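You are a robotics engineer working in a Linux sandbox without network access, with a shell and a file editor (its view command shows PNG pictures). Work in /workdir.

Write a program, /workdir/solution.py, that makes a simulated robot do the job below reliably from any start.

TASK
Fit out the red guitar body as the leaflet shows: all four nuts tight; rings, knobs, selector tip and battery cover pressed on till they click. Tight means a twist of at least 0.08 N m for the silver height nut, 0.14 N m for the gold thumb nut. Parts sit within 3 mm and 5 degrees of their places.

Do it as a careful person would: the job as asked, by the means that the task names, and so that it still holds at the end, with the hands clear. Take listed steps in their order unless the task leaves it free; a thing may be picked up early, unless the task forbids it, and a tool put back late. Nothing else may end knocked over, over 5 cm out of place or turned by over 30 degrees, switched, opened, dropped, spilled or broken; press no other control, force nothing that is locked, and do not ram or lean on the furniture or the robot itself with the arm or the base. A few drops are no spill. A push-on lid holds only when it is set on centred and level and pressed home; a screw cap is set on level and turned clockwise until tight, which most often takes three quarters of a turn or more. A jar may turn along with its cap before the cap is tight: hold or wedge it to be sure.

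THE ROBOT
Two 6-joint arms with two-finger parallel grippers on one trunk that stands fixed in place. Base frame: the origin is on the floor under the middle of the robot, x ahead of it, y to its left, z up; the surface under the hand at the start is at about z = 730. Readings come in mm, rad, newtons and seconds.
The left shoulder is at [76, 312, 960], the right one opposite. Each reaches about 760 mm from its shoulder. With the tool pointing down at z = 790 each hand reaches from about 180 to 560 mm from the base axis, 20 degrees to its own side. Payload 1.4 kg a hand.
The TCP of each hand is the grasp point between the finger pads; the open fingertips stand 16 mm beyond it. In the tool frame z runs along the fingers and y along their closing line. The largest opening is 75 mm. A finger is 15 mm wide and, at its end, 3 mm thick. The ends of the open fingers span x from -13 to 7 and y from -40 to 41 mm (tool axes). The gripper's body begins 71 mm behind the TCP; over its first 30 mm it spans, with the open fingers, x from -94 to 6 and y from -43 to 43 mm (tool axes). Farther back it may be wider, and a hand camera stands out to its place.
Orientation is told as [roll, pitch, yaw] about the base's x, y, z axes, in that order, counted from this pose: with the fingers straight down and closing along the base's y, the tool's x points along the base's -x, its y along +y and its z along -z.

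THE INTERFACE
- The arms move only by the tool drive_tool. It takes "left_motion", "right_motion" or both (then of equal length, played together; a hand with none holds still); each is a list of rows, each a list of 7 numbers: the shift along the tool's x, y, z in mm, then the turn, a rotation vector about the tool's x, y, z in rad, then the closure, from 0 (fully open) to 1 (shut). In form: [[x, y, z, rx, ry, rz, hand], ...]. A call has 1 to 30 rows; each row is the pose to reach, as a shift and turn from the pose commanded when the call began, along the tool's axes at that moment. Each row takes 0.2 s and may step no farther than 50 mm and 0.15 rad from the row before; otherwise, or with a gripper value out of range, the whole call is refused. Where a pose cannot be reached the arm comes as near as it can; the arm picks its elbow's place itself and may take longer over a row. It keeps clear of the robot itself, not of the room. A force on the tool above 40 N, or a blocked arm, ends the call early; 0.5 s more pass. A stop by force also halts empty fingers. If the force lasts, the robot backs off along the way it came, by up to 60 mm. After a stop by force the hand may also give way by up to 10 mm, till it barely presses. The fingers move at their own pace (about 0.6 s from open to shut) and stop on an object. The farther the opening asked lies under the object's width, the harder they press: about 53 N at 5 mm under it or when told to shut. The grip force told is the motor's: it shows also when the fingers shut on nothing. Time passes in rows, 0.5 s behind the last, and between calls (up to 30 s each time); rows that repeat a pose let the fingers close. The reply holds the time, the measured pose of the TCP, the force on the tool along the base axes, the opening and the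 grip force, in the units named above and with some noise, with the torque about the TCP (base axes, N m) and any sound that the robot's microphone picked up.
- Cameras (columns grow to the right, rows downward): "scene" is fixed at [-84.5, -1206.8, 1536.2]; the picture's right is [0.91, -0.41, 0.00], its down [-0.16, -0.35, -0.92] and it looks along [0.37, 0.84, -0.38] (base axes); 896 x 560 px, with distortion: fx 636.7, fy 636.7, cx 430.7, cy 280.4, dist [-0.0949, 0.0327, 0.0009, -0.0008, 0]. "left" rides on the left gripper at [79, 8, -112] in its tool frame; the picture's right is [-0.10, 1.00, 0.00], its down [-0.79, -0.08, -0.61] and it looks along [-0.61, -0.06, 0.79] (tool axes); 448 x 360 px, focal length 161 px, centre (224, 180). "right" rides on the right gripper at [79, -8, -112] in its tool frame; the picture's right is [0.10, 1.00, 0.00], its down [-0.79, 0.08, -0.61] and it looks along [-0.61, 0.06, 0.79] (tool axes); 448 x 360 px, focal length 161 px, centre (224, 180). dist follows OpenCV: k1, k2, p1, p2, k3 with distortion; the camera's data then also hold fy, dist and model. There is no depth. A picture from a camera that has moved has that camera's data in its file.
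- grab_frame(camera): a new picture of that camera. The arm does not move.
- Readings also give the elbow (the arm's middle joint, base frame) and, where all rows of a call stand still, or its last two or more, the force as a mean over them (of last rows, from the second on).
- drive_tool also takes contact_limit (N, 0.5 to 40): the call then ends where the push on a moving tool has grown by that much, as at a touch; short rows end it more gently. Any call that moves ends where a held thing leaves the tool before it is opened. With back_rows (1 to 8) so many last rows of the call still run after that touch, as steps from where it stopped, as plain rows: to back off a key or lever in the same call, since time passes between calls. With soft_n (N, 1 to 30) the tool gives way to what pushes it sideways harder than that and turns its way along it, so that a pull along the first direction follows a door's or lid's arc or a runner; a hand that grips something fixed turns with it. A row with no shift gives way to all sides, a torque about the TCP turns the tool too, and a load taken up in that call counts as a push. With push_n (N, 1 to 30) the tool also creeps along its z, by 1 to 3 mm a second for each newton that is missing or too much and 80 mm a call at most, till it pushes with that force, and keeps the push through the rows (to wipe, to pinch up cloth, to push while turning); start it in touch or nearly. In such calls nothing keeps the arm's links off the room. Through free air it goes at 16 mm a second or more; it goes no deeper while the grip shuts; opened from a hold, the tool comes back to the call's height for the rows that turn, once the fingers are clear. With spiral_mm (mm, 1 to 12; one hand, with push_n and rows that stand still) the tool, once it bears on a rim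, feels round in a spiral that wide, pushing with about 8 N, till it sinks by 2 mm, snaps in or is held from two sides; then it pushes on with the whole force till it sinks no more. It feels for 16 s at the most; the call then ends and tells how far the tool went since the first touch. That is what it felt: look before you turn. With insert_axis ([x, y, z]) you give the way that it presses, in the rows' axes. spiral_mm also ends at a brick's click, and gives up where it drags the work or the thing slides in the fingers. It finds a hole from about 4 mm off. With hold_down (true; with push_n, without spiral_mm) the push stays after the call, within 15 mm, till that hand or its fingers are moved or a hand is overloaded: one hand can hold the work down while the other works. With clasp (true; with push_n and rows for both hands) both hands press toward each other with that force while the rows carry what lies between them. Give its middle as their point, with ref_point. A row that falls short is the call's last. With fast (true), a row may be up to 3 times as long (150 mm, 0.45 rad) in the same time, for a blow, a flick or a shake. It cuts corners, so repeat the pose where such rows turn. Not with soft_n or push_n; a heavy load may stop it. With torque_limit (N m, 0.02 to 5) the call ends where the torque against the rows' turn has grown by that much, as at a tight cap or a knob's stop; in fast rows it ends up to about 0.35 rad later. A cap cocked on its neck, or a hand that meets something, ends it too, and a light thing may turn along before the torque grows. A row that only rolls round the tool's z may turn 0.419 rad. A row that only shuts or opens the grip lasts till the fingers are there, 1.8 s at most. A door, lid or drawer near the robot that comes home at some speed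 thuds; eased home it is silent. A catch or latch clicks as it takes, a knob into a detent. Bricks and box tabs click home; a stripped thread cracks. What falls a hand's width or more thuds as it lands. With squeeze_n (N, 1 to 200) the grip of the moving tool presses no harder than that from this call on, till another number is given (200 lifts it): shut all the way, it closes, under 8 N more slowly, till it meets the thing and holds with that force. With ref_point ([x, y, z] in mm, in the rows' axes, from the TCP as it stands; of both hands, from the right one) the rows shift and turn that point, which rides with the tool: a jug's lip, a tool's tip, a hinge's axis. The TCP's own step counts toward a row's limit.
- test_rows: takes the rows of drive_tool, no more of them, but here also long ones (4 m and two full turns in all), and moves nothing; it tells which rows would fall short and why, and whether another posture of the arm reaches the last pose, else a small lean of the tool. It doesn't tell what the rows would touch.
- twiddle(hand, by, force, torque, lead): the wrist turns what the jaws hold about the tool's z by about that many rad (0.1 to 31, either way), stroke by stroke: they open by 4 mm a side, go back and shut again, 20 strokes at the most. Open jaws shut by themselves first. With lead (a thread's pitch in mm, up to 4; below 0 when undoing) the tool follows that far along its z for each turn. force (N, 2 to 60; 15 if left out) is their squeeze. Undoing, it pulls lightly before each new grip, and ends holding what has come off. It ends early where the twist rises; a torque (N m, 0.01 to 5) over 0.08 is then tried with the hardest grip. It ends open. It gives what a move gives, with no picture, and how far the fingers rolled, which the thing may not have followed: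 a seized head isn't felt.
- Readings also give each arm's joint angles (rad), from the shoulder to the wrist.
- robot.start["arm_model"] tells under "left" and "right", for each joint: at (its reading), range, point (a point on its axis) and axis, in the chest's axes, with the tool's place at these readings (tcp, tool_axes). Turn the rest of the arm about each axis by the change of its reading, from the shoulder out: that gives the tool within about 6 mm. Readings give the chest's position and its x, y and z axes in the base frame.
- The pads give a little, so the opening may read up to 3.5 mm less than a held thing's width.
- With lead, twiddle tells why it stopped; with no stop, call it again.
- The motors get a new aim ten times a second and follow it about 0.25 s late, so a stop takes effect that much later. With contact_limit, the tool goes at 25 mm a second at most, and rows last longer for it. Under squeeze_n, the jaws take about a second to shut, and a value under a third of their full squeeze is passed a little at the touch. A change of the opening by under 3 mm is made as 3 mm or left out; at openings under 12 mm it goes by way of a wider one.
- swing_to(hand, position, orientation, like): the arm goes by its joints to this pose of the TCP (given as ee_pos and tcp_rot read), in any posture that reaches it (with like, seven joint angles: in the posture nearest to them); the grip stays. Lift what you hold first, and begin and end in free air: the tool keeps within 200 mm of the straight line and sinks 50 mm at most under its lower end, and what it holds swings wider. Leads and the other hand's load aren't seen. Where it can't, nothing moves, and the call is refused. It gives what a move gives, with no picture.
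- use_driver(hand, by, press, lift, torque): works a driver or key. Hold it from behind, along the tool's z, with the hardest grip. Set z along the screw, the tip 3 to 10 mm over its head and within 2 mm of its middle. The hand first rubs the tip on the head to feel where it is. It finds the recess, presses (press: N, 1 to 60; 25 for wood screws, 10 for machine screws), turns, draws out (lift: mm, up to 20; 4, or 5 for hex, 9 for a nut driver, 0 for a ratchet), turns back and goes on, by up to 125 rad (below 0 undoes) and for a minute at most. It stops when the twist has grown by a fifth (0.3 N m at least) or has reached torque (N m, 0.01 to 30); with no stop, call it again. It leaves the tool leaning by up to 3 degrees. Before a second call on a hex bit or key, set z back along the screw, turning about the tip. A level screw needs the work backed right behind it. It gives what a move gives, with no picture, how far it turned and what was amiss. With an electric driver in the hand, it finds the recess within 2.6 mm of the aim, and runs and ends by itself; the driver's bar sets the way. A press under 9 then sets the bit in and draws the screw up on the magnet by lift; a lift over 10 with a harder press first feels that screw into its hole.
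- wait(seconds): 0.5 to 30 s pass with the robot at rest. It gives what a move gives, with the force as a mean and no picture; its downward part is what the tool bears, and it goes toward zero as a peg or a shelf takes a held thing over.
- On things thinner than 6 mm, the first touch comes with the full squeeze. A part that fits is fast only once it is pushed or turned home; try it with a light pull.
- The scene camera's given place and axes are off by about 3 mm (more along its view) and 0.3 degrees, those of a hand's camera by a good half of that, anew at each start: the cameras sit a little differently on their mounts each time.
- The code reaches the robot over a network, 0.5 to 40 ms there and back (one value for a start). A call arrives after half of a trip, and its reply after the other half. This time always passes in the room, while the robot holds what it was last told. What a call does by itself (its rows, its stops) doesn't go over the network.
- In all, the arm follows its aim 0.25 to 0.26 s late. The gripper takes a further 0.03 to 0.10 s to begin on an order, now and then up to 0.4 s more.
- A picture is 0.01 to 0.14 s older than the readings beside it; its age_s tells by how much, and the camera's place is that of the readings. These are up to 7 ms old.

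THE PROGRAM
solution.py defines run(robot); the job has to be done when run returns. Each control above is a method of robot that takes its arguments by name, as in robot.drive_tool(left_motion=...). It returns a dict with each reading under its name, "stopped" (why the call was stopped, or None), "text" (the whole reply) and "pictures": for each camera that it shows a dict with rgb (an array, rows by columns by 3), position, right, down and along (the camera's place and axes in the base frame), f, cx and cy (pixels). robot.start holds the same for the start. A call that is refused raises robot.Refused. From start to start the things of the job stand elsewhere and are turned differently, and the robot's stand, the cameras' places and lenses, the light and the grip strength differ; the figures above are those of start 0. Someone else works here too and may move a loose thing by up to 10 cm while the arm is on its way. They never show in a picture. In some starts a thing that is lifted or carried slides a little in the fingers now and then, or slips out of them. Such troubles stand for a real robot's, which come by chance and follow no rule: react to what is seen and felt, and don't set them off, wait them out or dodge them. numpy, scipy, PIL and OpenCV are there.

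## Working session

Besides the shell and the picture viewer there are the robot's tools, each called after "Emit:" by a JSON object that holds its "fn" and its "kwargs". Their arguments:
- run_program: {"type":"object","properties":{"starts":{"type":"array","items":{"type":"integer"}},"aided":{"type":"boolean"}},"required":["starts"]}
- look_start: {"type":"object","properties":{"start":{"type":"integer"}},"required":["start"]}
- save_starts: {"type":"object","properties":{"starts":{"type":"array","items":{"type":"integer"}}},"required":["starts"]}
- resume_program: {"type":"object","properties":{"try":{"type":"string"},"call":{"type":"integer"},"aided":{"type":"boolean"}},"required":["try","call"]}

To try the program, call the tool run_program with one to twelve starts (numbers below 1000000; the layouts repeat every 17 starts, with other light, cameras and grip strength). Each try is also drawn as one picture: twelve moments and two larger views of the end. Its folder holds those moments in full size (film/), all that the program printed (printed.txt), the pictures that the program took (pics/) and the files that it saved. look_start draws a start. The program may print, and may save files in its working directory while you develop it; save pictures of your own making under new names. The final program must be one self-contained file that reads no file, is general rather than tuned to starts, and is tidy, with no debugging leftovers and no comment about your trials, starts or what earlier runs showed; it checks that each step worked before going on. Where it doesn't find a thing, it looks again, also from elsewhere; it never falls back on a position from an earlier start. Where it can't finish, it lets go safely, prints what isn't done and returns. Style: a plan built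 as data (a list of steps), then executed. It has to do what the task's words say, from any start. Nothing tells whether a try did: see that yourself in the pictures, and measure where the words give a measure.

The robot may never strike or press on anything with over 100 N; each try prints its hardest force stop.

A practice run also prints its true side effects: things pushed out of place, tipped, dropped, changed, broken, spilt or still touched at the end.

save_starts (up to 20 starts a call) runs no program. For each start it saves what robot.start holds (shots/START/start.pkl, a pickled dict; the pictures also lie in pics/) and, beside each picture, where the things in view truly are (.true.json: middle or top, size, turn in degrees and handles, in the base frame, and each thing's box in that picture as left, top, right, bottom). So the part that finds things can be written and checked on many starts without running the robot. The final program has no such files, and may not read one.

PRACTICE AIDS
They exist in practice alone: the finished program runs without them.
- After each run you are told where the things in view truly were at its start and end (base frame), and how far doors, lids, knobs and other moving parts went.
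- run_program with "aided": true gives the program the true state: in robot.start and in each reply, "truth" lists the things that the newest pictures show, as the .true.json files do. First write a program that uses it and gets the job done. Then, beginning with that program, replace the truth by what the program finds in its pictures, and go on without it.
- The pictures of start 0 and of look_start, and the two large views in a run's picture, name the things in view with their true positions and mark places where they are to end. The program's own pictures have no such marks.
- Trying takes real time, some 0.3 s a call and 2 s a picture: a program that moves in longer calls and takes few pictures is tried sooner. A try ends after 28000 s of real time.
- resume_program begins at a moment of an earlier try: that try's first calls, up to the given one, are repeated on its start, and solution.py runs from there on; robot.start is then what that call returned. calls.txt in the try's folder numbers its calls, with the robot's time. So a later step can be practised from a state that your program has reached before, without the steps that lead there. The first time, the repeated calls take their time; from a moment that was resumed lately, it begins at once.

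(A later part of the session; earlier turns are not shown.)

```bash
cd /workdir && cat dev/10_geom.py dev/20_shapes.py dev/25_kinds.py
```

```text
import base64
import contextlib
import functools
import io
import itertools
import zlib
from dataclasses import dataclass, field, replace
from types import SimpleNamespace

import cv2
import numpy as np
from scipy.spatial import ConvexHull
from scipy.spatial.transform import Rotation

# ---------------------------------------------------------------- geometry

X, Y, Z = np.eye(3)
DOWN = np.diag([-1.0, 1.0, -1.0])  # tool axes with the fingers straight down
RANDOM = np.random.default_rng(0)


def unit(v):
    return v / (np.linalg.norm(v, axis=-1, keepdims=True) + 1e-12)


def cross(a, b):
    i, j = [1, 2, 0], [2, 0, 1]
    return a[..., i] * b[..., j] - a[..., j] * b[..., i]


def rot(vector):
    return cv2.Rodrigues(np.array(vector, float))[0]


def rotvec(R):
    return cv2.Rodrigues(np.ascontiguousarray(R, float))[0].ravel()


def frame(p=(0, 0, 0), R=np.eye(3)):
    T = np.eye(4)
    T[:3, :3], T[:3, 3] = R, p
    return T


def inv(T):
    return frame(-T[:3, :3].T @ T[:3, 3], T[:3, :3].T)


def apply(T, points):
    return np.asarray(points, float) @ T[:3, :3].T + T[:3, 3]


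def nudge(T, twist):
    """T shifted by twist[:3] and turned about its own origin by twist[3:], in world axes."""
    return frame(T[:3, 3] + twist[:3], rot(twist[3:]) @ T[:3, :3])


def twist_to(T, goal):
    return np.r_[goal[:3, 3] - T[:3, 3], rotvec(goal[:3, :3] @ T[:3, :3].T)]


def apart(a, b, lever=50.0):
    """How far two poses differ, with turns counted at this lever."""
    return np.linalg.norm(twist_to(a, b) * np.repeat([1, lever], 3))


def levelled(T, height):
    """T without its tilt, at this height."""
    return frame([*T[:2, 3], height], rot(np.arctan2(T[1, 0], T[0, 0]) * Z))


def carry(origin, other):
    """The matrix that turns a twist about one origin into the same motion about another."""
    M = np.eye(6)
    M[:3, 3:] = cross(np.eye(3), other - origin).T
    return M


def raised(T, height):
    return frame(T[:3, 3] + height * Z, T[:3, :3])


def about(centre, turn):
    """A turn about the upright line through a point."""
    return frame(centre, rot(turn * Z)) @ frame(-centre)


def angle(a, b):
    return float(np.arccos(np.clip(unit(a) @ unit(b), -1, 1)))


def turn_onto(a, b):
    """The least rotation that takes direction a to direction b."""
    axis = cross(a, b)
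    if np.linalg.norm(axis) < 1e-9:
        axis = cross(a, X if abs(a[0]) < 0.9 else Y)
    return rot(unit(axis) * angle(a, b))


def spread(shift, turn):
    """A diagonal pose covariance from standard deviations in mm and rad."""
    return np.diag(np.r_[np.broadcast_to(shift, 3), np.broadcast_to(turn, 3)] ** 2.0)


def in_axes(R, cov):
    """A pose covariance that is given in a frame's own axes, in the world's."""
    M = np.kron(np.eye(2), R)
    return M @ cov @ M.T


def circle(r, x=0.0, y=0.0, n=24):
    t = np.arange(n) * 2 * np.pi / n
    return np.c_[x + r * np.cos(t), y + r * np.sin(t)]


def rectangle(length, width, x=0.0, y=0.0, corner=0.0):
    signs = np.array([[1, 1], [-1, 1], [-1, -1], [1, -1]])
    centres = signs * [length / 2 - corner, width / 2 - corner] + [x, y]
    if not corner:
        return centres
    t = np.arange(4)[:, None] * np.pi / 2 + np.linspace(0, np.pi / 2, 4)
    return (centres[:, None] + corner * np.stack([np.cos(t), np.sin(t)], -1)).reshape(-1, 2)


def at_height(outline, z):
    return np.c_[outline, np.full(len(outline), float(z))]


class Solid:
    """A convex body: its corners and its bounding planes."""

    def __init__(self, points):
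        self.hull = ConvexHull(points)
        self.corners = np.asarray(points, float)[self.hull.vertices]
        self.planes = np.unique(self.hull.equations.round(5), axis=0)
        self.middle = self.corners.mean(0)
        self.radius = np.linalg.norm(self.corners - self.middle, axis=1).max()

    def blocks(self, points, eye):
        """Which lines of sight from the eye to these points pass through the body."""
        a = points @ self.planes[:, :3].T + self.planes[:, 3]
        b = (self.planes[:, :3] @ eye + self.planes[:, 3]) - a
        t = -a / np.where(np.abs(b) < 1e-9, 1e-9, b)
        enter = np.where(b < 0, t, 0).max(1)
        leave = np.where(b >= 0, t, 1).min(1)
        return (leave - enter) * np.linalg.norm(eye - points, axis=1) > 0.5

    def gap(self, points):
        """A lower bound of each point's distance from the body; negative inside."""
        return (points @ self.planes[:, :3].T + self.planes[:, 3]).max(-1)


class Shape:
    """Convex solids, and samples along the edges that a picture of them may show.

    A sample is a row: point, direction, the normals of the two faces, whether it shows
    only as an outline, weight, and whether it is a pocket's rim (dark inside).
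    """

    def __init__(self, step=2.5):
        self.step, self.solids, self.edges = step, [], np.zeros((0, 15))

    def line(self, a, b, n1, n2, smooth=False, weight=1.0, rim=False):
        length = np.linalg.norm(b - a)
        n = max(1, round(length / self.step))
        points = a + (b - a) * ((np.arange(n) + 0.5) / n)[:, None]
        rest = np.r_[unit(b - a), n1, n2, smooth, weight * length / n / self.step, rim]
        self.edges = np.vstack([self.edges, np.c_[points, np.tile(rest, (n, 1))]])
        return self

    def solid(self, *layers, weight=1.0):
        """Add the convex hull of (outline, height) layers."""
        body = Solid(np.vstack([at_height(*layer) for layer in layers]))
        self.solids.append(body)
        hull = body.hull
        for i, j in np.ndindex(hull.neighbors.shape):
            k = hull.neighbors[i, j]
            n1, n2 = hull.equations[i, :3], hull.equations[k, :3]
            if weight and k > i and n1 @ n2 < 0.9999:
                a, b = hull.points[np.delete(hull.simplices[i], j)]
                self.line(a, b, n1, n2, n1 @ n2 > 0.6, weight)
        return self

    def prism(self, outline, low, high, weight=1.0):
        return self.solid((outline, low), (outline, high), weight=weight)

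    def lathe(self, *profile, x=0.0, y=0.0, weight=1.0):
        """Add a turned body from (radius, height) pairs."""
        n = 24 if max(r for r, _ in profile) > 4 else 12
        return self.solid(*[(circle(r, x, y, n), z) for r, z in profile], weight=weight)

    def mark(self, outline, z, side=1, weight=1.0, rim=False):
        """Add a closed line on a face that looks up (side 1) or down (side -1)."""
        points = at_height(outline, z)
        for a, b in zip(points, np.roll(points, -1, 0)):
            self.line(a, b, side * Z, side * Z, False, weight, rim)
        return self

    def rounded(self, inset):
        """Draw the edges in a little, as they show on a body whose edges are rounded."""
        n1, n2 = self.edges[:, 6:9], self.edges[:, 9:12]
        alike = (n1 * n2).sum(1, keepdims=True)
        self.edges[:, :3] -= inset * (n1 + n2) / (1 + alike) * (alike < 0.9999)
        return self

    def corners(self):
        return np.vstack([body.corners for body in self.solids])

    def skin(self, n):
        """About n even samples of the surface: points, and normals as long as the area that each stands for."""
        faces = np.vstack([body.hull.points[body.hull.simplices] for body in self.solids])
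        normals = np.vstack([body.hull.equations[:, :3] for body in self.solids])
        area = np.cumsum(np.linalg.norm(cross(faces[:, 1] - faces[:, 0], faces[:, 2] - faces[:, 0]), axis=1)) / 2
        k = np.arange(n)[:, None] + 0.5
        i = np.searchsorted(area, k[:, 0] / n * area[-1])
        u, v = np.sqrt(k * 0.7549 % 1), k * 0.5698 % 1
        points = (1 - u) * faces[i, 0] + u * (1 - v) * faces[i, 1] + u * v * faces[i, 2]
        outside = self.gap(points + 0.3 * normals[i]) > 0
        return points[outside], normals[i][outside] * area[-1] / n

    def blocks(self, points, eye):
        hidden = np.zeros(len(points), bool)
        for body in self.solids:
            near = np.linalg.norm(cross(unit(points - eye), body.middle - eye), axis=1) < body.radius
            hidden[near] |= body.blocks(points[near], eye)
        return hidden

    def gap(self, points):
        return np.min([body.gap(points) for body in self.solids], 0)

    def seen_from(self, eye):
        """The edge samples that an eye at this place in the shape's own frame can see."""
        e = self.edges
        sight = unit(eye - e[:, :3])
        f1, f2 = (sight * e[:, 6:9]).sum(1), (sight * e[:, 9:12]).sum(1)
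        e = e[np.where(e[:, 12] > 0, f1 * f2 < 0, np.maximum(f1, f2) > 0.12)]
        return e[~self.blocks(e[:, :3] + 0.5 * (e[:, 6:9] + e[:, 9:12]), eye)]

    def outline_only(self):
        shape = Shape()
        shape.edges = self.edges
        return shape


# ---------------------------------------------------------------- the things of the job (mm)

TABLE_Z, BOARD_Z, BODY_Z = 730.0, 742.0, 778.0
SHAFT_X = 27.8


def pickup_shape():
    side = rectangle(37.3, 69.1, corner=2)
    shape = Shape().solid((side, -11), (side, 11.6), (rectangle(35.3, 67.1, corner=1), 12.6))
    shape.prism(rectangle(34, 66), -13, -11, weight=0).mark(rectangle(36.3, 68.1), 12.7, weight=0.5)
    for x in (-9, 9):
        for y in (np.arange(6) - 2.5) * 10.2:
            shape.mark(circle(2.5, x, y, 6), 13.6, weight=0.6)
    return shape


def bar_shape(width, length, half, y, bore):
    shape = Shape().prism(rectangle(width, length), -half, half)
    return shape.mark(circle(bore, 0, y, 10), half).mark(circle(bore, 0, -y, 10), half).rounded(0.15)


def plate_shape():
    square, arched = rectangle(97.6, 29.9, corner=6.5), rectangle(97.6, 29.9, corner=13)
    shape = Shape().prism(np.vstack([square[square[:, 0] < 0], arched[arched[:, 0] > 0]]), -2, 1.0)
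    for x in (-SHAFT_X, SHAFT_X):
        shape.lathe((8.5, -16.5), (10, -15), (10, -2), x=x, weight=0.5).lathe((5.3, 1), (5.3, 3), x=x, weight=0)
        shape.lathe((2.7, 1), (2.7, 13.6), (1, 16.5), x=x, weight=1.5)
    return shape.rounded(-0.1)


def selector_shape():
    shape = Shape(2).lathe((8.6, -21), (8.6, -5), weight=0.6).lathe((16, -5), (16, -3.7))
    return shape.lathe((7.5, -3.7), (7.5, 4.5)).lathe((1.8, 4.5), (1.8, 18.5), (0.7, 20.5), weight=1.5)


def battery_shape():
    shape = Shape().prism(rectangle(44.8, 25.4, -1.5), -8.5, 8.5)
    shape.prism(rectangle(3, 18, 22.4), -3, 3, weight=0).rounded(0.35)
    band = np.c_[np.full(4, 7.5), rectangle(25.4, 17)]  # where the white end begins
    for a, b in zip(band, np.roll(band, -1, 0)):
        shape.line(a, b, *[unit((a + b) * [0, 1, 1])] * 2, weight=2)
    return shape


def ring_shape():
    outer, inner = rectangle(52, 92), rectangle(39.6, 72.1)
    shape = Shape()
    shape.edges = Shape().prism(outer, -4, 4).mark(inner, 4).mark(inner, -4).rounded(0.25).edges
    for i in range(4):
        shape.prism(np.array([outer[i - 1], outer[i], inner[i], inner[i - 1]]), -4, 4, weight=0)
    return shape


def nut_shape(r, half, bore):
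    shape = Shape(2).lathe((r, -half), (r, half))
    return shape.mark(circle(bore, n=10), half).mark(circle(bore, n=10), -half, -1).rounded(0.15)


def knob_shape():
    shape = Shape(2).lathe((10.6, -7.9), (10, 5.3), (8.6, 8.4)).lathe((10, -8.5), (10, -7.9), weight=0)
    return shape.mark(circle(8.5), 8.5, weight=1.5).mark(circle(3.2, n=10), -8.5, -1, weight=0.3)


def tip_shape():
    dome = [(5.9 * np.cos(t), 5 + 4.6 * np.sin(t)) for t in (0, 0.45, 0.9, 1.35)]
    return Shape(1.5).lathe((6, -9.5), *dome).mark(circle(2.1, n=10), -9.5, -1)


def cover_shape():
    shape = Shape().prism(rectangle(66, 58, corner=2.7), -4, -0.9)
    return shape.prism(rectangle(33, 11.2), -0.9, 9, weight=0.4).prism(rectangle(56, 48), -9, -4, weight=0).rounded(0.3)


def finger_shape(side):
    """One finger about the TCP, with its inner face at y = 0, and the outline that the camera sees."""
    def section(front, back, outer, outer_back):
        return np.array([[front, 0], [front, outer], [back, outer_back], [back, 0]]) * [1, side]
    waist = (section(7, -22, 5.2, 3), -7)
    shape = Shape(2).solid((section(7, -5, 2, 2), 15.5), waist, weight=0)
    shape.solid(waist, (section(8, -80, 26, 12), -64), weight=0)
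    facing = unit(np.array([0.6, 0, -0.8]))
    for nodes in ([[8.1, 0.7, 13.7], [6.8, 4.2, 3.5], [6.8, 5.2, -7.5], [7.7, 20.4, -47.5]],
                  [[-3.7, -0.4, 13.7], [-17, -0.4, -1.5], [-49.5, 1.9, -37.5]]):
        nodes = np.array(nodes) * [1, side, 1]
        for a, b in zip(nodes, nodes[1:]):
            shape.line(a, b, facing, facing)
    return shape


FINGERS = {side: finger_shape(side) for side in (-1, 1)}
PALM = Shape().prism(rectangle(104, 96, -42), -101, -60, weight=0).lathe((34, -240), (34, -101), x=-44, weight=0)


def hand_pieces(width):
    return [(FINGERS[side], frame([0, side * width / 2, 0])) for side in (-1, 1)] + [(PALM, np.eye(4))]


# The guitar body's frame lies in its top face, with x toward the neck.
OUTLINE = np.array([
    (-170, 0), (-167, 35), (-160, 66), (-144, 97), (-119, 118), (-91, 126), (-56, 124), (-35, 114), (-10, 97),
    (10, 90), (30, 88), (50, 93), (81, 104), (116, 108), (147, 102), (167, 90), (172, 77), (162, 60), (131, 50),
    (111, 35), (106, 19), (106, -22), (94, -48), (107, -73), (107, -94), (93, -106), (71, -109), (40, -100),
    (15, -90), (-5, -87), (-30, -92), (-56, -106), (-81, -123), (-111, -126), (-137, -117), (-154, -97),
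    (-165, -63), (-169, -30)], float)
BOARD, TABLE = rectangle(850, 330, 3.2, -20.1), rectangle(1400, 470, 0, 15)
LEAFLET_X, LEAFLET_Y, LEAFLET_SLOPE = 240, 198, 3.0  # the room that the leaflet takes as it leans behind the board
TAIL_X, TAIL_Y, TAIL_TOP = -126.5, 41.0, 25.0
BRIDGE_X, BRIDGE_Y, BRIDGE_TOP = -79.3, 37.0, 21.0
PICKUP_X = (-28.5, 47.6)
PLATE_AT, BATTERY_AT, SELECTOR_AT = (-94.0, -83.1), (-88.5, 88.0), (65.7, -78.2)


def pocket_shapes():
    """Each pocket's rim, and the hollow under it."""
    def pocket(rim, depth, *hollows):
        hollow = Shape()
        for outline in hollows or [rim]:
            hollow.prism(outline, -depth, 1, weight=0)
        return Shape(3).mark(rim, 0, rim=True), hollow
    corner = np.array([[49.5, 27.4], [21.2, 27.4], [21.2, 48]]) / 2
    half = np.vstack([corner, corner[::-1] * [-1, 1]])
    return {"silver pickup": pocket(rectangle(38.9, 70.9, PICKUP_X[0]), 14),
            "black pickup": pocket(rectangle(38.9, 70.9, PICKUP_X[1]), 14),
            "plate": pocket(rectangle(79.2, 21.7, *PLATE_AT), 17),
            "battery": pocket(np.vstack([half, -half]) + BATTERY_AT, 22.5,
                              rectangle(49.5, 27.4, *BATTERY_AT), rectangle(21.2, 48, *BATTERY_AT)),
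            "selector": pocket(circle(9.5, *SELECTOR_AT, 16), 18)}


class Body(Shape):
    """The guitar body, which hides what lies behind it or in it, except through its pockets."""

    def __init__(self):
        super().__init__()
        x, y = OUTLINE.T
        for part in (x <= -30, (x >= -35) & (x <= 50), (x >= 30) & (y > 0), (x >= 40) & (x <= 107) & (y < 95)):
            self.prism(OUTLINE[part], BOARD_Z - BODY_Z, -0.5, weight=0)

    def blocks(self, points, eye):
        hidden = super().blocks(points, eye)
        under = points[hidden]
        crossing = under + (eye - under) * (-under[:, 2:] / (eye[2] - under[:, 2:]))
        hidden[hidden] = np.min([np.maximum(hollow.gap(crossing), hollow.gap(under) - 4) for hollow in HOLLOWS], 0) > 0
        return hidden


def posts_shape():
    shape = Shape(2)
    for x, y, top in ((TAIL_X, TAIL_Y, TAIL_TOP), (BRIDGE_X, BRIDGE_Y, BRIDGE_TOP)):
        for side in (-1, 1):
            shape.lathe((2.2, 0), (2.2, top - 1.5), (1, top), x=x, y=side * y)
    return shape


POCKETS = {name: rim for name, (rim, _) in pocket_shapes().items()}
HOLLOWS = [hollow for _, hollow in pocket_shapes().values()]
BODY, POSTS = Body(), posts_shape()
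BODY_PLAY = spread([1.5, 1.5, 0.05], [1e-4, 1e-4, 0.008])  # how far the body shifts between its pegs
BOARD_MARKS = [(Shape(10).mark(BOARD, BOARD_Z - BODY_Z, weight=0.7), np.eye(4))]
LEAFLET = Shape().solid((rectangle(2 * LEAFLET_X, 100, 0, LEAFLET_Y + 50), TABLE_Z - BODY_Z),
                        (rectangle(2 * LEAFLET_X, 10, 0, LEAFLET_Y + 95), 280), weight=0)
FIXTURES = [(BODY, np.eye(4)), (LEAFLET, np.eye(4))]


# ---------------------------------------------------------------- the parts and the ways to hold them

FULL_OPENING = 75.0
ROUND = 24  # so many turns about its axis stand for all those of a round part
PAD = np.array([[7, 16], [-7, 16], [-22, -10], [7, -10]], float)  # a finger's inner face (x, z)
OVER = frame(R=rot(np.pi * Y))  # turns a part upside down
LEANS = 48  # steps of the fingers' direction about the closing line
SIGHTS = unit(np.array([rot(2.4 * i * Z) @ [np.sqrt(1 - z * z), 0, z] for i, z in enumerate(np.linspace(-1, 1, 200))]))


def hand_points():
    """Points on the hand, how each moves with the opening and with the camera's side, and which are the fingertips'."""
    finger = [(x, y, 16, 1) for x in (-7.5, -2.5, 2.5, 7) for y in (0, 2.5)]
    finger += [(x, y, z, 1) for back, outer, z in ((-10.5, 3.4, 11), (-13.5, 4, 6), (-17, 4.6, 0), (-22, 5.2, -7))
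               for x in (back, 7) for y in (0, outer)]
    finger += [(x, y, z, 0) for back, outer, z in ((-36, 10, -21), (-50, 15, -35), (-92, 20, -50), (-92, 25, -64))
               for x, y in ((back, 0), (back, outer / 2), (back / 2, outer * 0.7), (8, 0), (8, outer))]
    points = [(x, side * y, z, side / 2, 0, tip) for x, y, z, tip in finger for side in (-1, 1)]
    body = [(x, -66) for x in (-94, -70, -45, -20, 8)] + [(-94, -101), (8, -101)]
    points += [(x, y, z, 0, 0, 0) for x, z in body for y in np.linspace(-44, 44, 6)]
    camera = ((58, -108), (72, -98), (88, -104), (100, -120))
    points += [(x, y, z, 0, 1, 0) for x, z in camera for y in (-15, 0, 15)]
    points += [(-44 + x, y, z, 0, 0, 0) for z in (-150, -230) for x, y in circle(36, n=6)]
    points = np.array(points, float)
    return points[:, :3], points[:, 3:4] * Y, points[:, 4:5] * Y, points[:, 5].astype(int)


HAND, HAND_OPENS, HAND_CAMERA, HAND_TIP = hand_points()


def hand_at(width, camera_y=0.0):
    return HAND + HAND_CAMERA * camera_y + HAND_OPENS * np.asarray(width, float)[..., None, None]


@dataclass(eq=False)
class Pinch:
    """Two opposite sides of a part: the middle between them, the closing line, the width,
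    and half of the line along which the pads should touch."""
    centre: tuple
    axis: np.ndarray
    width: float
    line: np.ndarray
    cost: float = 0.0
    final: bool = True  # whether the part can be fitted in this hold


@dataclass(eq=False)
class Kind:
    name: str
    shape: Shape
    pinches: list
    turns: int = 2  # how many turns about its z leave it the same
    two_sided: bool = False  # the same upside down
    topple: float = 0.0  # the slant (rad) from which it is sure to fall upright
    lies: tuple = (Z,)  # which of its axes may point up where it is found
    rests: tuple = (Z,)  # and which when it is set down
    count: int = 1
    gold: float = None  # the height over which it is gold, if its colour tells how it lies
    gilt: tuple = (0, 1)  # the least and the most of its surface that may look golden
    plain: bool = False  # it has a top that no picture shows

    def __post_init__(self):
        self.corners = self.shape.corners()
        self.skin, self.facing = self.shape.skin(300)
        self.area = np.maximum(self.facing @ unit(np.ones(3)), 0).sum()
        self.round = self.turns == ROUND
        self.radius = np.linalg.norm(self.corners[:, :2], axis=1).max()
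        self.girth = self.corners[:, :2].max(0).min()
        self.bottom, self.top = self.corners[:, 2].min(), self.corners[:, 2].max()
        alike = [rot(2 * np.pi * i / self.turns * Z) for i in range(self.turns)]
        self.alike = np.array([frame(R=R) for R in alike + [R @ OVER[:3, :3] for R in alike if self.two_sided]])
        spins = np.linspace(0, 2 * np.pi / ROUND, 4, endpoint=False) if self.round else [0]
        self.placings = np.vstack([frame(R=rot(spin * Z)) @ self.alike for spin in spins])

    def edge_sights(self):
        """For each way to look at the part, which of its edge samples it does not hide itself."""
        e = self.shape.edges
        return np.array([~self.shape.blocks(e[:, :3] + 0.7 * (e[:, 6:9] + e[:, 9:12]), 170 * way) for way in SIGHTS])

    def edge_length(self):
        return np.mean([self.shape.seen_from(170 * way)[:, 13].sum() for way in SIGHTS[::10]])

    def nearest(self, pose, other):
        """Of the poses that leave the part lying as it does, the one nearest to the other."""
        best = min(pose @ self.alike, key=lambda T: apart(T, other))
        return frame(pose[:3, 3], turn_onto(other[:3, 2], best[:3, 2]) @ other[:3, :3]) if self.round else best

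    def pad_spots(self, pinch, R):
        """Where on the pads a pinch may lie, the best place for each height, with the length that they touch."""
        spots = np.array([[x, 0, z] for x in np.arange(-8, 14.0) for z in np.arange(0, 25.0)])
        across = cross(pinch.axis, unit(pinch.line))
        touch = np.linspace(-1, 1, 15)[:, None] * pinch.line + np.array([-2, 0, 2])[:, None, None] * across
        edges = np.roll(PAD, -1, 0) - PAD
        inward = unit(np.c_[-edges[:, 1], edges[:, 0]])
        on_pad = (touch @ R + spots[:, None, None])[..., ::2] @ inward.T - (PAD * inward).sum(1)
        lengths = np.clip(on_pad.min(-1) + 0.5, 0, 1).mean(-1) * 2 * np.linalg.norm(pinch.line)
        held = np.minimum(0.7 * lengths.min(1) + 0.3 * lengths.mean(1), 12) - 0.03 * np.abs(spots[:, 0] - 1)
        best = set()
        for up in self.lies:
            reversible = self.two_sided or self.round and not up[2]
            if abs(up @ pinch.axis) < 0.5 and abs(up @ R[:, 2]) > 0.3 and (reversible or up @ R[:, 2] < 0):
                levels = (spots @ (up @ R) / max(1, self.top / 5)).round()
                best |= {np.where(levels == level, held, 0).argmax() for level in np.unique(levels[held > 2.5])}
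        return [(spots[i], held[i]) for i in sorted(best)]

    def grasps(self):
        """The tool's poses in the part's frame, and for each its pinch, its lean and its cost."""
        poses, rows = [], []
        for (i, pinch), lean in itertools.product(enumerate(self.pinches), range(LEANS)):
            along = rot(2 * np.pi * lean / LEANS * pinch.axis) @ (-Z if abs(pinch.axis[2]) < 0.5 else X)
            R = np.c_[cross(pinch.axis, along), pinch.axis, along]
            for spot, held in self.pad_spots(pinch, R):
                T = frame(pinch.centre - R @ spot, R)
                if self.shape.gap(apply(T, hand_at(pinch.width + 2) + np.arange(-3, 3)[:, None, None] * Z)).min() > 0:
                    poses.append(T)
                    rows.append((i, lean, pinch.cost + 8 / held, pinch.width, pinch.final))
        pinch, lean, cost, width, final = np.array(rows).T
        return SimpleNamespace(poses=np.array(poses), pinch=pinch.astype(int), lean=lean.astype(int),
                               cost=cost, width=width, final=final > 0)

    def toppled(self):
        """For each slant, and each grasp of the part held so aslant, the like grasp of the upright part."""
        g, steps, found = self.grasps, round(self.topple * LEANS / (2 * np.pi)), {}
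        for step, j in itertools.product(range(-steps, steps + 1), range(len(g.cost))):
            R = rot(2 * np.pi * step / LEANS * g.poses[j, :3, 1])
            place = resting(self, R, self.bottom * Z) @ g.poses[j, :, 3]
            like = (g.pinch == g.pinch[j]) & (g.lean == (g.lean[j] + step) % LEANS)
            far = np.where(like, np.abs(g.poses[:, 2, 3] - place[2]), np.inf)
            found.setdefault(step, []).append(far.argmin() if like.any() else j)
        return found


def resting(kind, R, spot):
    """The pose in which a part that is turned so stands on a spot."""
    return frame(spot - (kind.corners @ R.T)[:, 2].min() * Z, R)


def either_way(*pinches):
    """These pinches, with the hand one way round and the other."""
    return [replace(pinch, axis=side * pinch.axis) for pinch in pinches for side in (-1, 1)]


def wall_pinches(centre, axis, width, reach):
    return either_way(*[Pinch(centre * axis + s * cross(Z, axis), axis, width, 4 * Z, 1, final=False) for s in (-reach, 0, reach)])


SIDES = (Z, X, -X)
PICKUP_PINCHES = [Pinch((0, 0, 3), X, 38, 10 * Z), Pinch((0, 0, 0), Y, 70, 12 * Z, 3),
                  Pinch((0, 0, 0), Z, 26, 12 * X, 1, final=False)]
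TAILPIECE = Kind("tailpiece", bar_shape(18, 102, 6.5, 41, 3.8),
                 [Pinch((0, y, 0), X, 18, 6.5 * Z, abs(y) / 15, final=abs(y) < 30) for y in (0, -22, 22, -44, 44)]
                 + [Pinch((0, 0, 0), Z, 13, 9 * X, 1, final=False)], lies=SIDES + (-Z,), rests=SIDES)
HEIGHT_NUT = Kind("height nut", nut_shape(9.9, 4, 2.7),
                  [Pinch((0, 0, 0), Y, 20, 4 * Z), Pinch((0, 0, 0), Z, 8, 8 * X, 1, final=False)],
                  ROUND, True, 0.55, lies=(Z, X), rests=(Z, X), count=2, gilt=(0, 0.35))
BRIDGE = Kind("bridge", bar_shape(14, 92, 5, 37, 3.3),
              [Pinch((0, y, 0), X, 14, 5 * Z, abs(y) / 15, final=abs(y) < 30) for y in (0, -20, 20, -40, 40)]
              + [Pinch((0, 0, 0), Z, 10, 7 * X, 1, final=False)], lies=SIDES + (-Z,), rests=SIDES)
THUMB_NUT = Kind("thumb nut", nut_shape(10.4, 6, 3.3),
                 [Pinch((0, 0, 0), Y, 21, 6 * Z), Pinch((0, 0, 0), Z, 12, 8 * X, 1, final=False)],
                 ROUND, topple=0.55, lies=(Z, X, -Z), rests=(Z, X), count=2, gold=-np.inf, gilt=(0.2, 1), plain=True)
SILVER_PICKUP, BLACK_PICKUP = (Kind(colour + " pickup", pickup_shape(), PICKUP_PINCHES, topple=0.4,
                                    lies=SIDES + (-Z,), rests=SIDES) for colour in ("silver", "black"))
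RING = Kind("ring", ring_shape(),
            [Pinch((0, 0, 0), X, 52, 4 * Z), *wall_pinches(41, Y, 10, 9), *wall_pinches(22.9, X, 6.2, 24)], count=2)
BATTERY = Kind("battery", battery_shape(),
               either_way(Pinch((0, 0, 0), Y, 26, 8.5 * Z), Pinch((0, 0, 0), X, 48, 8.5 * Z, 1),
                          Pinch((0, 0, 0), Z, 17, 12 * Y, 1, final=False)),
               1, topple=0.4, lies=(Z, Y, -Y, -Z), rests=(Z, Y, -Y))
SELECTOR = Kind("selector", selector_shape(),
                [Pinch((0, 0, 0.4), Y, 15, 4.1 * Z), Pinch((0, 0, 12), Y, 3.6, 7 * Z, 2.5),
                 Pinch((0, 0, -4.4), Y, 32, 4 * Z, 3, final=False)], ROUND, lies=(Z, np.array([0.897, 0, 0.442])))
PLATE = Kind("control plate", plate_shape(),
             either_way(*[Pinch((x, 0, -0.3), Y, 30, 8 * X, abs(x) / 15, final=not x) for x in (0, -SHAFT_X, SHAFT_X)],
                        *[Pinch((x, 0, 9), rot(turn * Z) @ X, 5.4, 5 * Z, 2, final=False)
                          for x in (-SHAFT_X, SHAFT_X) for turn in np.arange(4) * np.pi / 4]),
             1, lies=(Z, Y, -Y), topple=0.3)
COVER = Kind("battery cover", cover_shape(),
             [Pinch((0, 0, 4), Y, 11.2, 5 * Z), Pinch((0, 0, 4), X, 33, 5 * Z, 0.5)], topple=0.4)
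TIP = Kind("selector tip", tip_shape(), [Pinch((0, 0, -1.5), Y, 12, 7.5 * Z)], ROUND, topple=0.27,
           lies=(Z, X), rests=(Z, X))
KNOB = Kind("knob", knob_shape(), [Pinch((0, 0, -1), Y, 21, 7 * Z), Pinch((0, 0, 0), Z, 17, 8 * X, 1, final=False)],
            ROUND, topple=0.4, lies=(Z, X, -Z), rests=(Z, X), count=2, gold=8.3)
KINDS = [TAILPIECE, HEIGHT_NUT, BRIDGE, THUMB_NUT, SILVER_PICKUP, BLACK_PICKUP, RING, BATTERY, SELECTOR, PLATE,
         COVER, TIP, KNOB]


@dataclass(eq=False)
class Part:
    kind: Kind
    pose: np.ndarray
    seen_at: float = np.inf  # from how far its pose was found
    fitted: bool = False
    seat: np.ndarray = None  # where a fitted part would be without any play
    turned: float = 0.0  # how far a nut has been turned on its post
    twists: list = field(default_factory=list)  # what was read while it turned freely

    @property
    def place(self):
        return self.pose[:3, 3]

    @property
    def upright(self):
        return (abs(self.pose[2, 2]) if self.kind.two_sided else self.pose[2, 2]) > 0.9995
```

```bash
cd /workdir && cat dev/30_fit.py dev/40_arm.py
```

```text
# ---------------------------------------------------------------- fitting shapes to pictures


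class View:
    """A hand camera's picture, the camera's pose, and the things that hide parts of it."""

    def __init__(self, picture, pose, screens=()):
        self.rgb = np.ascontiguousarray(picture["rgb"])
        self.pixels = self.rgb.astype(np.float32)
        self.f = picture["f"]
        self.centre = np.array([picture["cx"], picture["cy"]]) - 0.5
        self.size = np.array(self.rgb.shape[1::-1])
        self.pose, self.screens, self.tensors = pose, list(screens), {}

    @property
    def eye(self):
        return self.pose[:3, 3]

    def labels(self):
        return recognise(self.rgb)

    def gold(self):
        """How much each spot of the labels has the colour of gold."""
        r, g, b = cv2.resize(self.pixels, None, fx=0.5, fy=0.5, interpolation=cv2.INTER_AREA).transpose(2, 0, 1)
        return np.clip((0.62 - (b + 8) / (g + 1)) / 0.2, 0, 1)

    def slopes(self, blur):
        """The structure tensor of the colours (xx, xy, yy), smoothed over so many pixels."""
        if blur not in self.tensors:
            dx, dy = (cv2.Sobel(self.pixels, -1, i, 1 - i, scale=0.125) for i in (1, 0))
            tensor = np.dstack([(dx * dx).sum(2), (dx * dy).sum(2), (dy * dy).sum(2)])
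            size = np.sqrt(tensor[..., :1] + tensor[..., 2:])
            ridge = (size / (cv2.dilate(size, np.ones((3, 3), np.uint8))[..., None] + 1e-3)) ** 2
            self.tensors[blur] = cv2.GaussianBlur(tensor * (ridge / (size + 12)) ** 2, (0, 0), blur)
        return self.tensors[blur]

    def move(self, change):
        """Correct the camera's pose, and with it that of the hand."""
        self.pose, self.tool = change @ self.pose, change @ self.tool
        self.screens = [(shape, change @ T) for shape, T in self.screens]

    def project(self, points):
        local = (points - self.eye) @ self.pose[:3, :3]
        depth = np.maximum(local[..., 2], 1.0)
        return local[..., :2] / depth[..., None] * self.f + self.centre, depth

    def rays(self, uv):
        xy = (np.asarray(uv, float) - self.centre) / self.f
        return unit(np.concatenate([xy, np.ones_like(xy[..., :1])], -1) @ self.pose[:3, :3].T)

    def shows(self, points, margin=2, screens=(), owners=None):
        """Which points are in the picture and not behind a screen, other than the shape that they belong to."""
        uv, depth = self.project(points)
        ok = (depth > 20) & (uv > margin).all(1) & (uv < self.size - 1 - margin).all(1)
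        for shape, T in [*self.screens, *screens]:
            ask, back = ok & np.not_equal(owners, shape), inv(T)
            if ask.any():
                ok[ask] = ~shape.blocks(apply(back, points[ask]), apply(back, self.eye))
        return ok


def sample(image, uv, how=cv2.INTER_LINEAR):
    uv = uv.astype(np.float32)
    return cv2.remap(image, uv[..., 0], uv[..., 1], how, borderMode=cv2.BORDER_REPLICATE)


def edge_evidence(view, pieces, T, reach, screens=()):
    """Look across each visible model edge for colour steps.

    pieces are (shape, pose in the model's frame). Gives the edge points, the derivative of
    their offset (px) by the model's twist, their weights, and the offsets and strengths
    of the three best steps at each.
    """
    rows, owners = [], []
    for shape, local in pieces:
        pose = T @ local
        e = shape.seen_from(apply(inv(pose), view.eye))
        rows.append(np.c_[apply(pose, e[:, :3]), e[:, 3:6] @ pose[:3, :3].T, e[:, 13:]])
        owners += [shape] * len(e)
    e = np.vstack(rows)
    e = e[view.shows(e[:, :3], 2, screens, np.array(owners, object))]
    if len(e) < 3:
        return None
    points = e[:, :3]
    uv, depth = view.project(points)
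    along = view.project(points + 0.1 * e[:, 3:6])[0] - uv
    weight = e[:, 6] * np.minimum(np.linalg.norm(along, axis=1) * 10, 1.5)
    along = unit(along)
    normal = np.c_[-along[:, 1], along[:, 0]]
    steps = np.arange(-reach - 1.5, reach + 1.6, 0.5)
    line = uv[:, None] + steps[:, None] * normal[:, None]
    profile = sum(sample(view.pixels, line + s * along[:, None], cv2.INTER_CUBIC)
                  for s in (-0.8, 0, 0.8)) / 3
    change = profile[:, 3:] - profile[:, :-3]
    steps = (steps[3:] + steps[:-3]) / 2
    size = np.where(e[:, 7:] > 0, np.maximum(change[..., 0], 0) * 1.5, np.linalg.norm(change, axis=2))
    before, middle, after = size[:, :-2], size[:, 1:-1], size[:, 2:]
    peak = np.where((middle > before) & (middle >= after), middle, 0)
    offset = steps[1:-1] + 0.25 * np.clip((after - before) / (2 * middle - before - after + 1e-3), -1, 1)
    near_best = cv2.dilate(size, np.ones((1, 11), np.uint8))[:, 1:-1]
    strength = peak ** 2 / (peak ** 2 + 18 ** 2) * np.minimum(1.6 * peak / (near_best + 1e-3), 1) ** 2
    best = np.argsort(-strength * np.exp(-0.5 * (offset / reach) ** 2), 1)[:, :3]
    pull = np.c_[normal * view.f, -((uv - view.centre) * normal).sum(1)] / depth[:, None]
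    pull = pull @ view.pose[:3, :3].T
    slope = np.c_[pull, cross(points - T[:3, 3], pull)]
    return points, slope, weight, np.take_along_axis(offset, best, 1), np.take_along_axis(strength, best, 1)


@dataclass
class Fit:
    pose: np.ndarray
    information: np.ndarray  # what the pictures alone tell of the pose
    score: float = 0.0  # the share of the visible edges that were found
    amount: float = 0.0  # how much edge was visible

    @property
    def found(self):
        return self.score * self.amount


def fit(views, pieces, start, cov, reaches=(5, 3, 2), prior=None, screens=()):
    """Move a model from its start pose until its edges lie on those of the pictures."""
    if isinstance(pieces, Shape):
        pieces = [(pieces, np.eye(4))]
    prior = start if prior is None else prior
    stiffness = np.linalg.inv(cov)
    result = Fit(start, np.zeros((6, 6)))
    for reach in reaches:
        found = [edge_evidence(view, pieces, result.pose, reach, screens) for view in views]
        found = [f for f in found if f is not None]
        if not found:
            break
        _, slope, weight, offset, strength = (np.concatenate(part) for part in zip(*found))
        home, step = twist_to(result.pose, prior), np.zeros(6)
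        for sigma in np.geomspace(0.55 * reach, max(0.2 * reach, 0.6), 6):
            match = strength * np.exp(-0.5 * ((offset - (slope @ step)[:, None]) / sigma) ** 2)
            share = match / (match.sum(1, keepdims=True) + 0.1)
            trust = weight / max(sigma, 0.8) ** 2
            information = slope.T @ (slope * (trust * share.sum(1))[:, None])
            wish = slope.T @ (trust * (share * offset).sum(1))
            step = np.linalg.solve(information + stiffness, wish + stiffness @ home)
        match = strength * np.exp(-0.5 * ((offset - (slope @ step)[:, None]) / 0.7) ** 2)
        result = Fit(nudge(result.pose, step), information, weight @ match.max(1) / weight.sum(), weight.sum())
    return result


# ---------------------------------------------------------------- the arms

JOINTS = [0, 1, 3, 4, 5, 6]  # the readings of the six real joints
STIFFNESS = np.array([80, 80, 80, 10, 10, 10.0])  # N m per rad
FRICTION = np.array([0.51, 0.97, 0.23, 0.12, 0.13, 0.13])  # N m in each joint without a load
LOAD_FRICTION = np.array([0, 0.133, 0.197, 0.06, 0.21, 0])  # and the share of its load that adds to it
DROOP = np.array([0, 0.028, 0.07, 0, 0, 0])  # the share of its load that a motor does not make up for
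FLEX = np.array([0, 0.06, 0.043, 0.083, 0.083, 0])  # how far a link bends for each rad that its joint trails
HAND_BALLS = np.array([[87, 0, -116, 34], [-40, 0, -62, 86], [-15, 0, -7, 52], [-53, 0, -163, 44.0]])  # middle, radius
TRUNK_CORNER = (154.0, 846.0)  # x and z of the edge of the block that the arms stand on


def read_pose(reply, side):
    roll, pitch, yaw = reply[side + "_tcp_rot"]
    return frame(reply[side + "_ee_pos"], rot(yaw * Z) @ rot(pitch * Y) @ rot(roll * X) @ DOWN)


class Chain:
    """The kinematics of one arm: a turning shoulder, three joints in one plane, and a wrist."""

    def __init__(self, start, side):
        model = start["arm_model"][side]
        self.low, self.high = np.array(model["range"])[JOINTS].T
        self.points = np.array(model["point"])[JOINTS] + start["chest position"]
        self.axes = unit(np.array(model["axis"])[JOINTS])
        self.tool = frame(np.add(model["tcp"], start["chest position"]), np.array(model["tool_axes"]).T)
        self.tool, axes, self.points = self.links(-np.array(model["at"])[JOINTS])
        self.axes, self.tool[:3, :3] = axes.round(), self.tool[:3, :3].round()
        self.mirror, self.shoulder = -self.axes[0, 2], self.points[0]
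        self.points[:, 1] = self.shoulder[1]
        self.points[4] = self.points[5] = self.points[3] + Z * (self.points[4, 2] - self.points[3, 2])
        self.wrist = apply(inv(self.tool), self.points[4]) * [1, 0, 1]
        self.tool[:3, 3] = self.points[4] - self.tool[:3, :3] @ self.wrist

    def links(self, q):
        """The tool's pose, and each joint's axis and place."""
        R, t, axes, points = np.eye(3), np.zeros(3), [], []
        for axis, point, turn in zip(self.axes, self.points, q):
            axes.append(R @ axis)
            points.append(R @ point + t)
            R = R @ rot(axis * turn)
            t = points[-1] - R @ point
        return frame(t, R) @ self.tool, np.array(axes), np.array(points)

    def forward(self, q):
        return self.links(q)[0]

    def jacobian(self, q, origin=None):
        T, axes, points = self.links(q)
        return np.vstack([cross(axes, (T[:3, 3] if origin is None else origin) - points).T, axes.T])

    def inverse(self, T):
        """The joint angles for one pose or many; NaN where it is too far or too near."""
        offset, upper, fore, hand = np.diff(self.points[:5], axis=0)
        wrist = T[..., :3, :3] @ self.wrist + T[..., :3, 3] - self.shoulder
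        azimuth = np.arctan2(wrist[..., 1], wrist[..., 0])
        c, s = np.cos(azimuth)[..., None], np.sin(azimuth)[..., None]
        out, side, up = c * T[..., 0, :3] + s * T[..., 1, :3], c * T[..., 1, :3] - s * T[..., 0, :3], T[..., 2, :3]
        pitch = np.arctan2(out[..., 2], up[..., 2]) % (2 * np.pi)
        swing = np.arccos(np.clip(-self.mirror * side[..., 2], -1, 1))
        u = np.cos(pitch)[..., None] * out - np.sin(pitch)[..., None] * up
        roll = self.mirror * np.arctan2(u[..., 1], u[..., 0])
        r = np.hypot(wrist[..., 0], wrist[..., 1]) - offset[0] - hand[2] * np.sin(pitch)
        z = wrist[..., 2] - offset[2] - hand[2] * np.cos(pitch)
        a, b = np.linalg.norm(upper), np.linalg.norm(fore)
        cosine = (r * r + z * z - a * a - b * b) / (2 * a * b)
        bend = np.arccos(np.where(np.abs(cosine) <= 1, cosine, np.nan))
        lift = np.arctan2(r, z) - np.arctan2(b * np.sin(bend), a + b * np.cos(bend))
        elbow = bend - np.arctan2(fore[0], fore[2])
        return np.stack([-self.mirror * azimuth, lift, elbow, pitch - lift - elbow, swing, roll], -1)

    def room(self, q):
        """How far (rad) these angles stay from the joints' limits and from a straight elbow."""
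        low = np.maximum(self.low, [-1.3, -9, 0.55, -9, 0.5, -9])
        high = np.minimum(self.high, [1.3, 9, 9, 9, 2.6, 9])
        return np.nan_to_num(np.minimum(q - low, high - q), nan=-1).min(-1)

    def clear(self, T):
        """How far the hand at each pose stays from the trunk, and its camera from the shoulder."""
        balls = HAND_BALLS[:, :3] @ np.swapaxes(T[..., :3, :3], -1, -2) + T[..., None, :3, 3]
        trunk = np.linalg.norm(np.maximum(balls[..., ::2] - TRUNK_CORNER, 0), axis=-1) - HAND_BALLS[:, 3]
        return np.minimum(trunk.min(-1), np.linalg.norm(balls[..., 0, :2] - self.shoulder[:2], axis=-1) - 95)

    def friction(self, q):
        """How far each joint trails its command while it moves."""
        return (FRICTION + LOAD_FRICTION * np.abs(self.gravity(q))) / STIFFNESS

    def gravity(self, q):
        """Roughly the weight's torque (N m) about each joint."""
        T, axes, points = self.links(q)
        masses = [(1.3, points[2], 2), (1.0, points[3], 3), (0.9, apply(T, [-44, 0, -125]), 6)]
        return sum(-0.00981 * m * cross(axes, p - points)[:, 2] * (np.arange(6) < n) for m, p, n in masses)


def camera_pose(picture):
    axes = np.c_[picture["right"], picture["down"], picture["along"]]
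    return frame(picture["position"], rot(rotvec(axes)))


class Geometry:
    """Where a hand and its camera truly are over the board, given what the motors read.

    The unknowns are the pose of the robot's base, each joint's offset and sag, the first joint's play, the tool's
    seat and the body's shift between its pegs. They are learnt from sightings of the body and the board.
    """

    SPREAD = np.r_[0.01, [0.03] * 2, [0.05] * 3, 0.002, 0.002, 0.008, 0.01, 0.1, [0.3] * 3, [0.002] * 3, 0.3, 0.3, 0.001]
    USUAL = np.r_[np.zeros(6), 0.001, 0, 0.01, 0.02, -0.5, np.zeros(9)]
    BASE_SPREAD = np.array([30, 30, 3, 0.01, 0.01, 0.1])

    def __init__(self, start, side):
        self.chain = Chain(start, side)
        self.mount = inv(read_pose(start, side)) @ camera_pose(start["pictures"][side])
        self.mount[:3, 3] = 79, 7.7 * self.chain.mirror, -112.4
        self.reset(frame([0, 0, BODY_Z]))

    def reset(self, body):
        """Start anew from a rough pose of the body in the base frame."""
        self.body, self.errors, self.lessons = body, self.USUAL, 0
        self.cov = np.diag(np.r_[self.BASE_SPREAD, self.SPREAD] ** 2)
        self.loosen(0, 0)

    def loosen(self, board, body):
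        """Sum up the sightings so far, and allow that the board, and the body on it, have since moved about so far."""
        self.cov[:6, :6] += spread([board, board, 0], [0, 0, board / 400])
        self.cov[-3:, -3:] += np.diag([body, body, body / 170]) ** 2
        self.prior, self.sightings = (self.body, self.errors, np.linalg.inv(self.cov)), []

    def basis(self, q, lag):
        return np.c_[np.eye(6), np.diag(self.chain.gravity(q))[:, 1:5], np.eye(6)[:, 0] * lag]

    def true_joints(self, q, lag):
        return q - FLEX * lag + self.basis(q, lag) @ self.errors[:11]

    def seat(self):
        return frame(self.errors[11:14], rot(self.errors[14:17]))

    def marks(self, on_body):
        """The pose of the body's marks, or of the board's."""
        return frame([*self.errors[17:19], 0], rot(self.errors[19] * Z)) if on_body else np.eye(4)

    def tool(self, q, lag=0.0):
        return inv(self.body) @ self.chain.forward(self.true_joints(q, lag)) @ self.seat()

    def rough_joints(self, goals):
        """About the readings for each of these tool poses; NaN where the arm can't take it."""
        T = self.body @ goals
        return np.where(self.chain.clear(T)[..., None] > 8, self.chain.inverse(T) - self.errors[:6], np.nan)

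    def joints(self, goal):
        """The readings at which the tool is truly at the goal."""
        q = self.chain.inverse(self.body @ goal @ inv(self.seat()))
        return q - self.basis(q - self.errors[:6], 0.0) @ self.errors[:11] if np.isfinite(q).all() else q

    def slope(self, q, lag, origin=np.zeros(3), on_body=False):
        """How the unknowns move a frame at this origin that rides with the hand, over the board or over the body."""
        basis, T = self.basis(q, lag), self.tool(q, lag)
        back = np.kron(np.eye(2), self.body[:3, :3].T)
        joints = back @ self.chain.jacobian(self.true_joints(q, lag), apply(self.body, origin))
        seat = carry(T[:3, 3], origin) @ np.kron(np.eye(2), T[:3, :3])
        wobble = joints * [8e-4, 8e-4, 8e-4, 2e-3, 2e-3, 2e-3]
        away = -carry(np.zeros(3), origin)
        return np.c_[away @ back, joints @ basis, seat, away[:, [0, 1, 5]] * on_body], wobble @ wobble.T + spread(0.2, 5e-4)

    def doubt(self, q, lag, origin=np.zeros(3), on_body=False):
        """The covariance of where the hand's camera sees a frame at the origin."""
        J, noise = self.slope(q, lag, origin, on_body)
        return J @ self.cov @ J.T + noise

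    def learn(self, q, lag, camera, result, on_body):
        """Take in a fit of marks to a picture that was taken to be from this camera pose."""
        weight = result.information @ np.linalg.inv(np.eye(6) + self.slope(q, lag)[1] @ result.information)
        self.sightings.append((q, lag, inv(camera) @ result.pose, weight, on_body))
        self.lessons += 1
        for _ in range(2):
            body, errors, A = self.prior
            b = A @ np.r_[twist_to(self.body, body), errors - self.errors]
            for q, lag, seen, weight, on_body in self.sightings:
                miss = twist_to(self.marks(on_body), self.tool(q, lag) @ self.mount @ seen)
                J = self.slope(q, lag, on_body=on_body)[0]
                weight = weight / max(1, miss @ weight @ miss / 12) ** 0.5
                A, b = A + J.T @ weight @ J, b - J.T @ weight @ miss
            self.cov = np.linalg.inv(A)
            step = self.cov @ b
            self.body, self.errors = nudge(self.body, step[:6]), self.errors + step[6:]

    def fit_mount(self, pictures, width):
        """Find the camera's place on the hand from the outline of the open fingers."""
        pieces = [(shape.outline_only(), T) for shape, T in hand_pieces(width)[:2]]
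        views = [View(picture, self.mount) for picture in pictures]
        result = fit(views, pieces, np.eye(4), spread(1.7, 0.002), (7, 5, 3, 2))
        if result.score > 0.5:
            self.mount = inv(result.pose) @ self.mount
```

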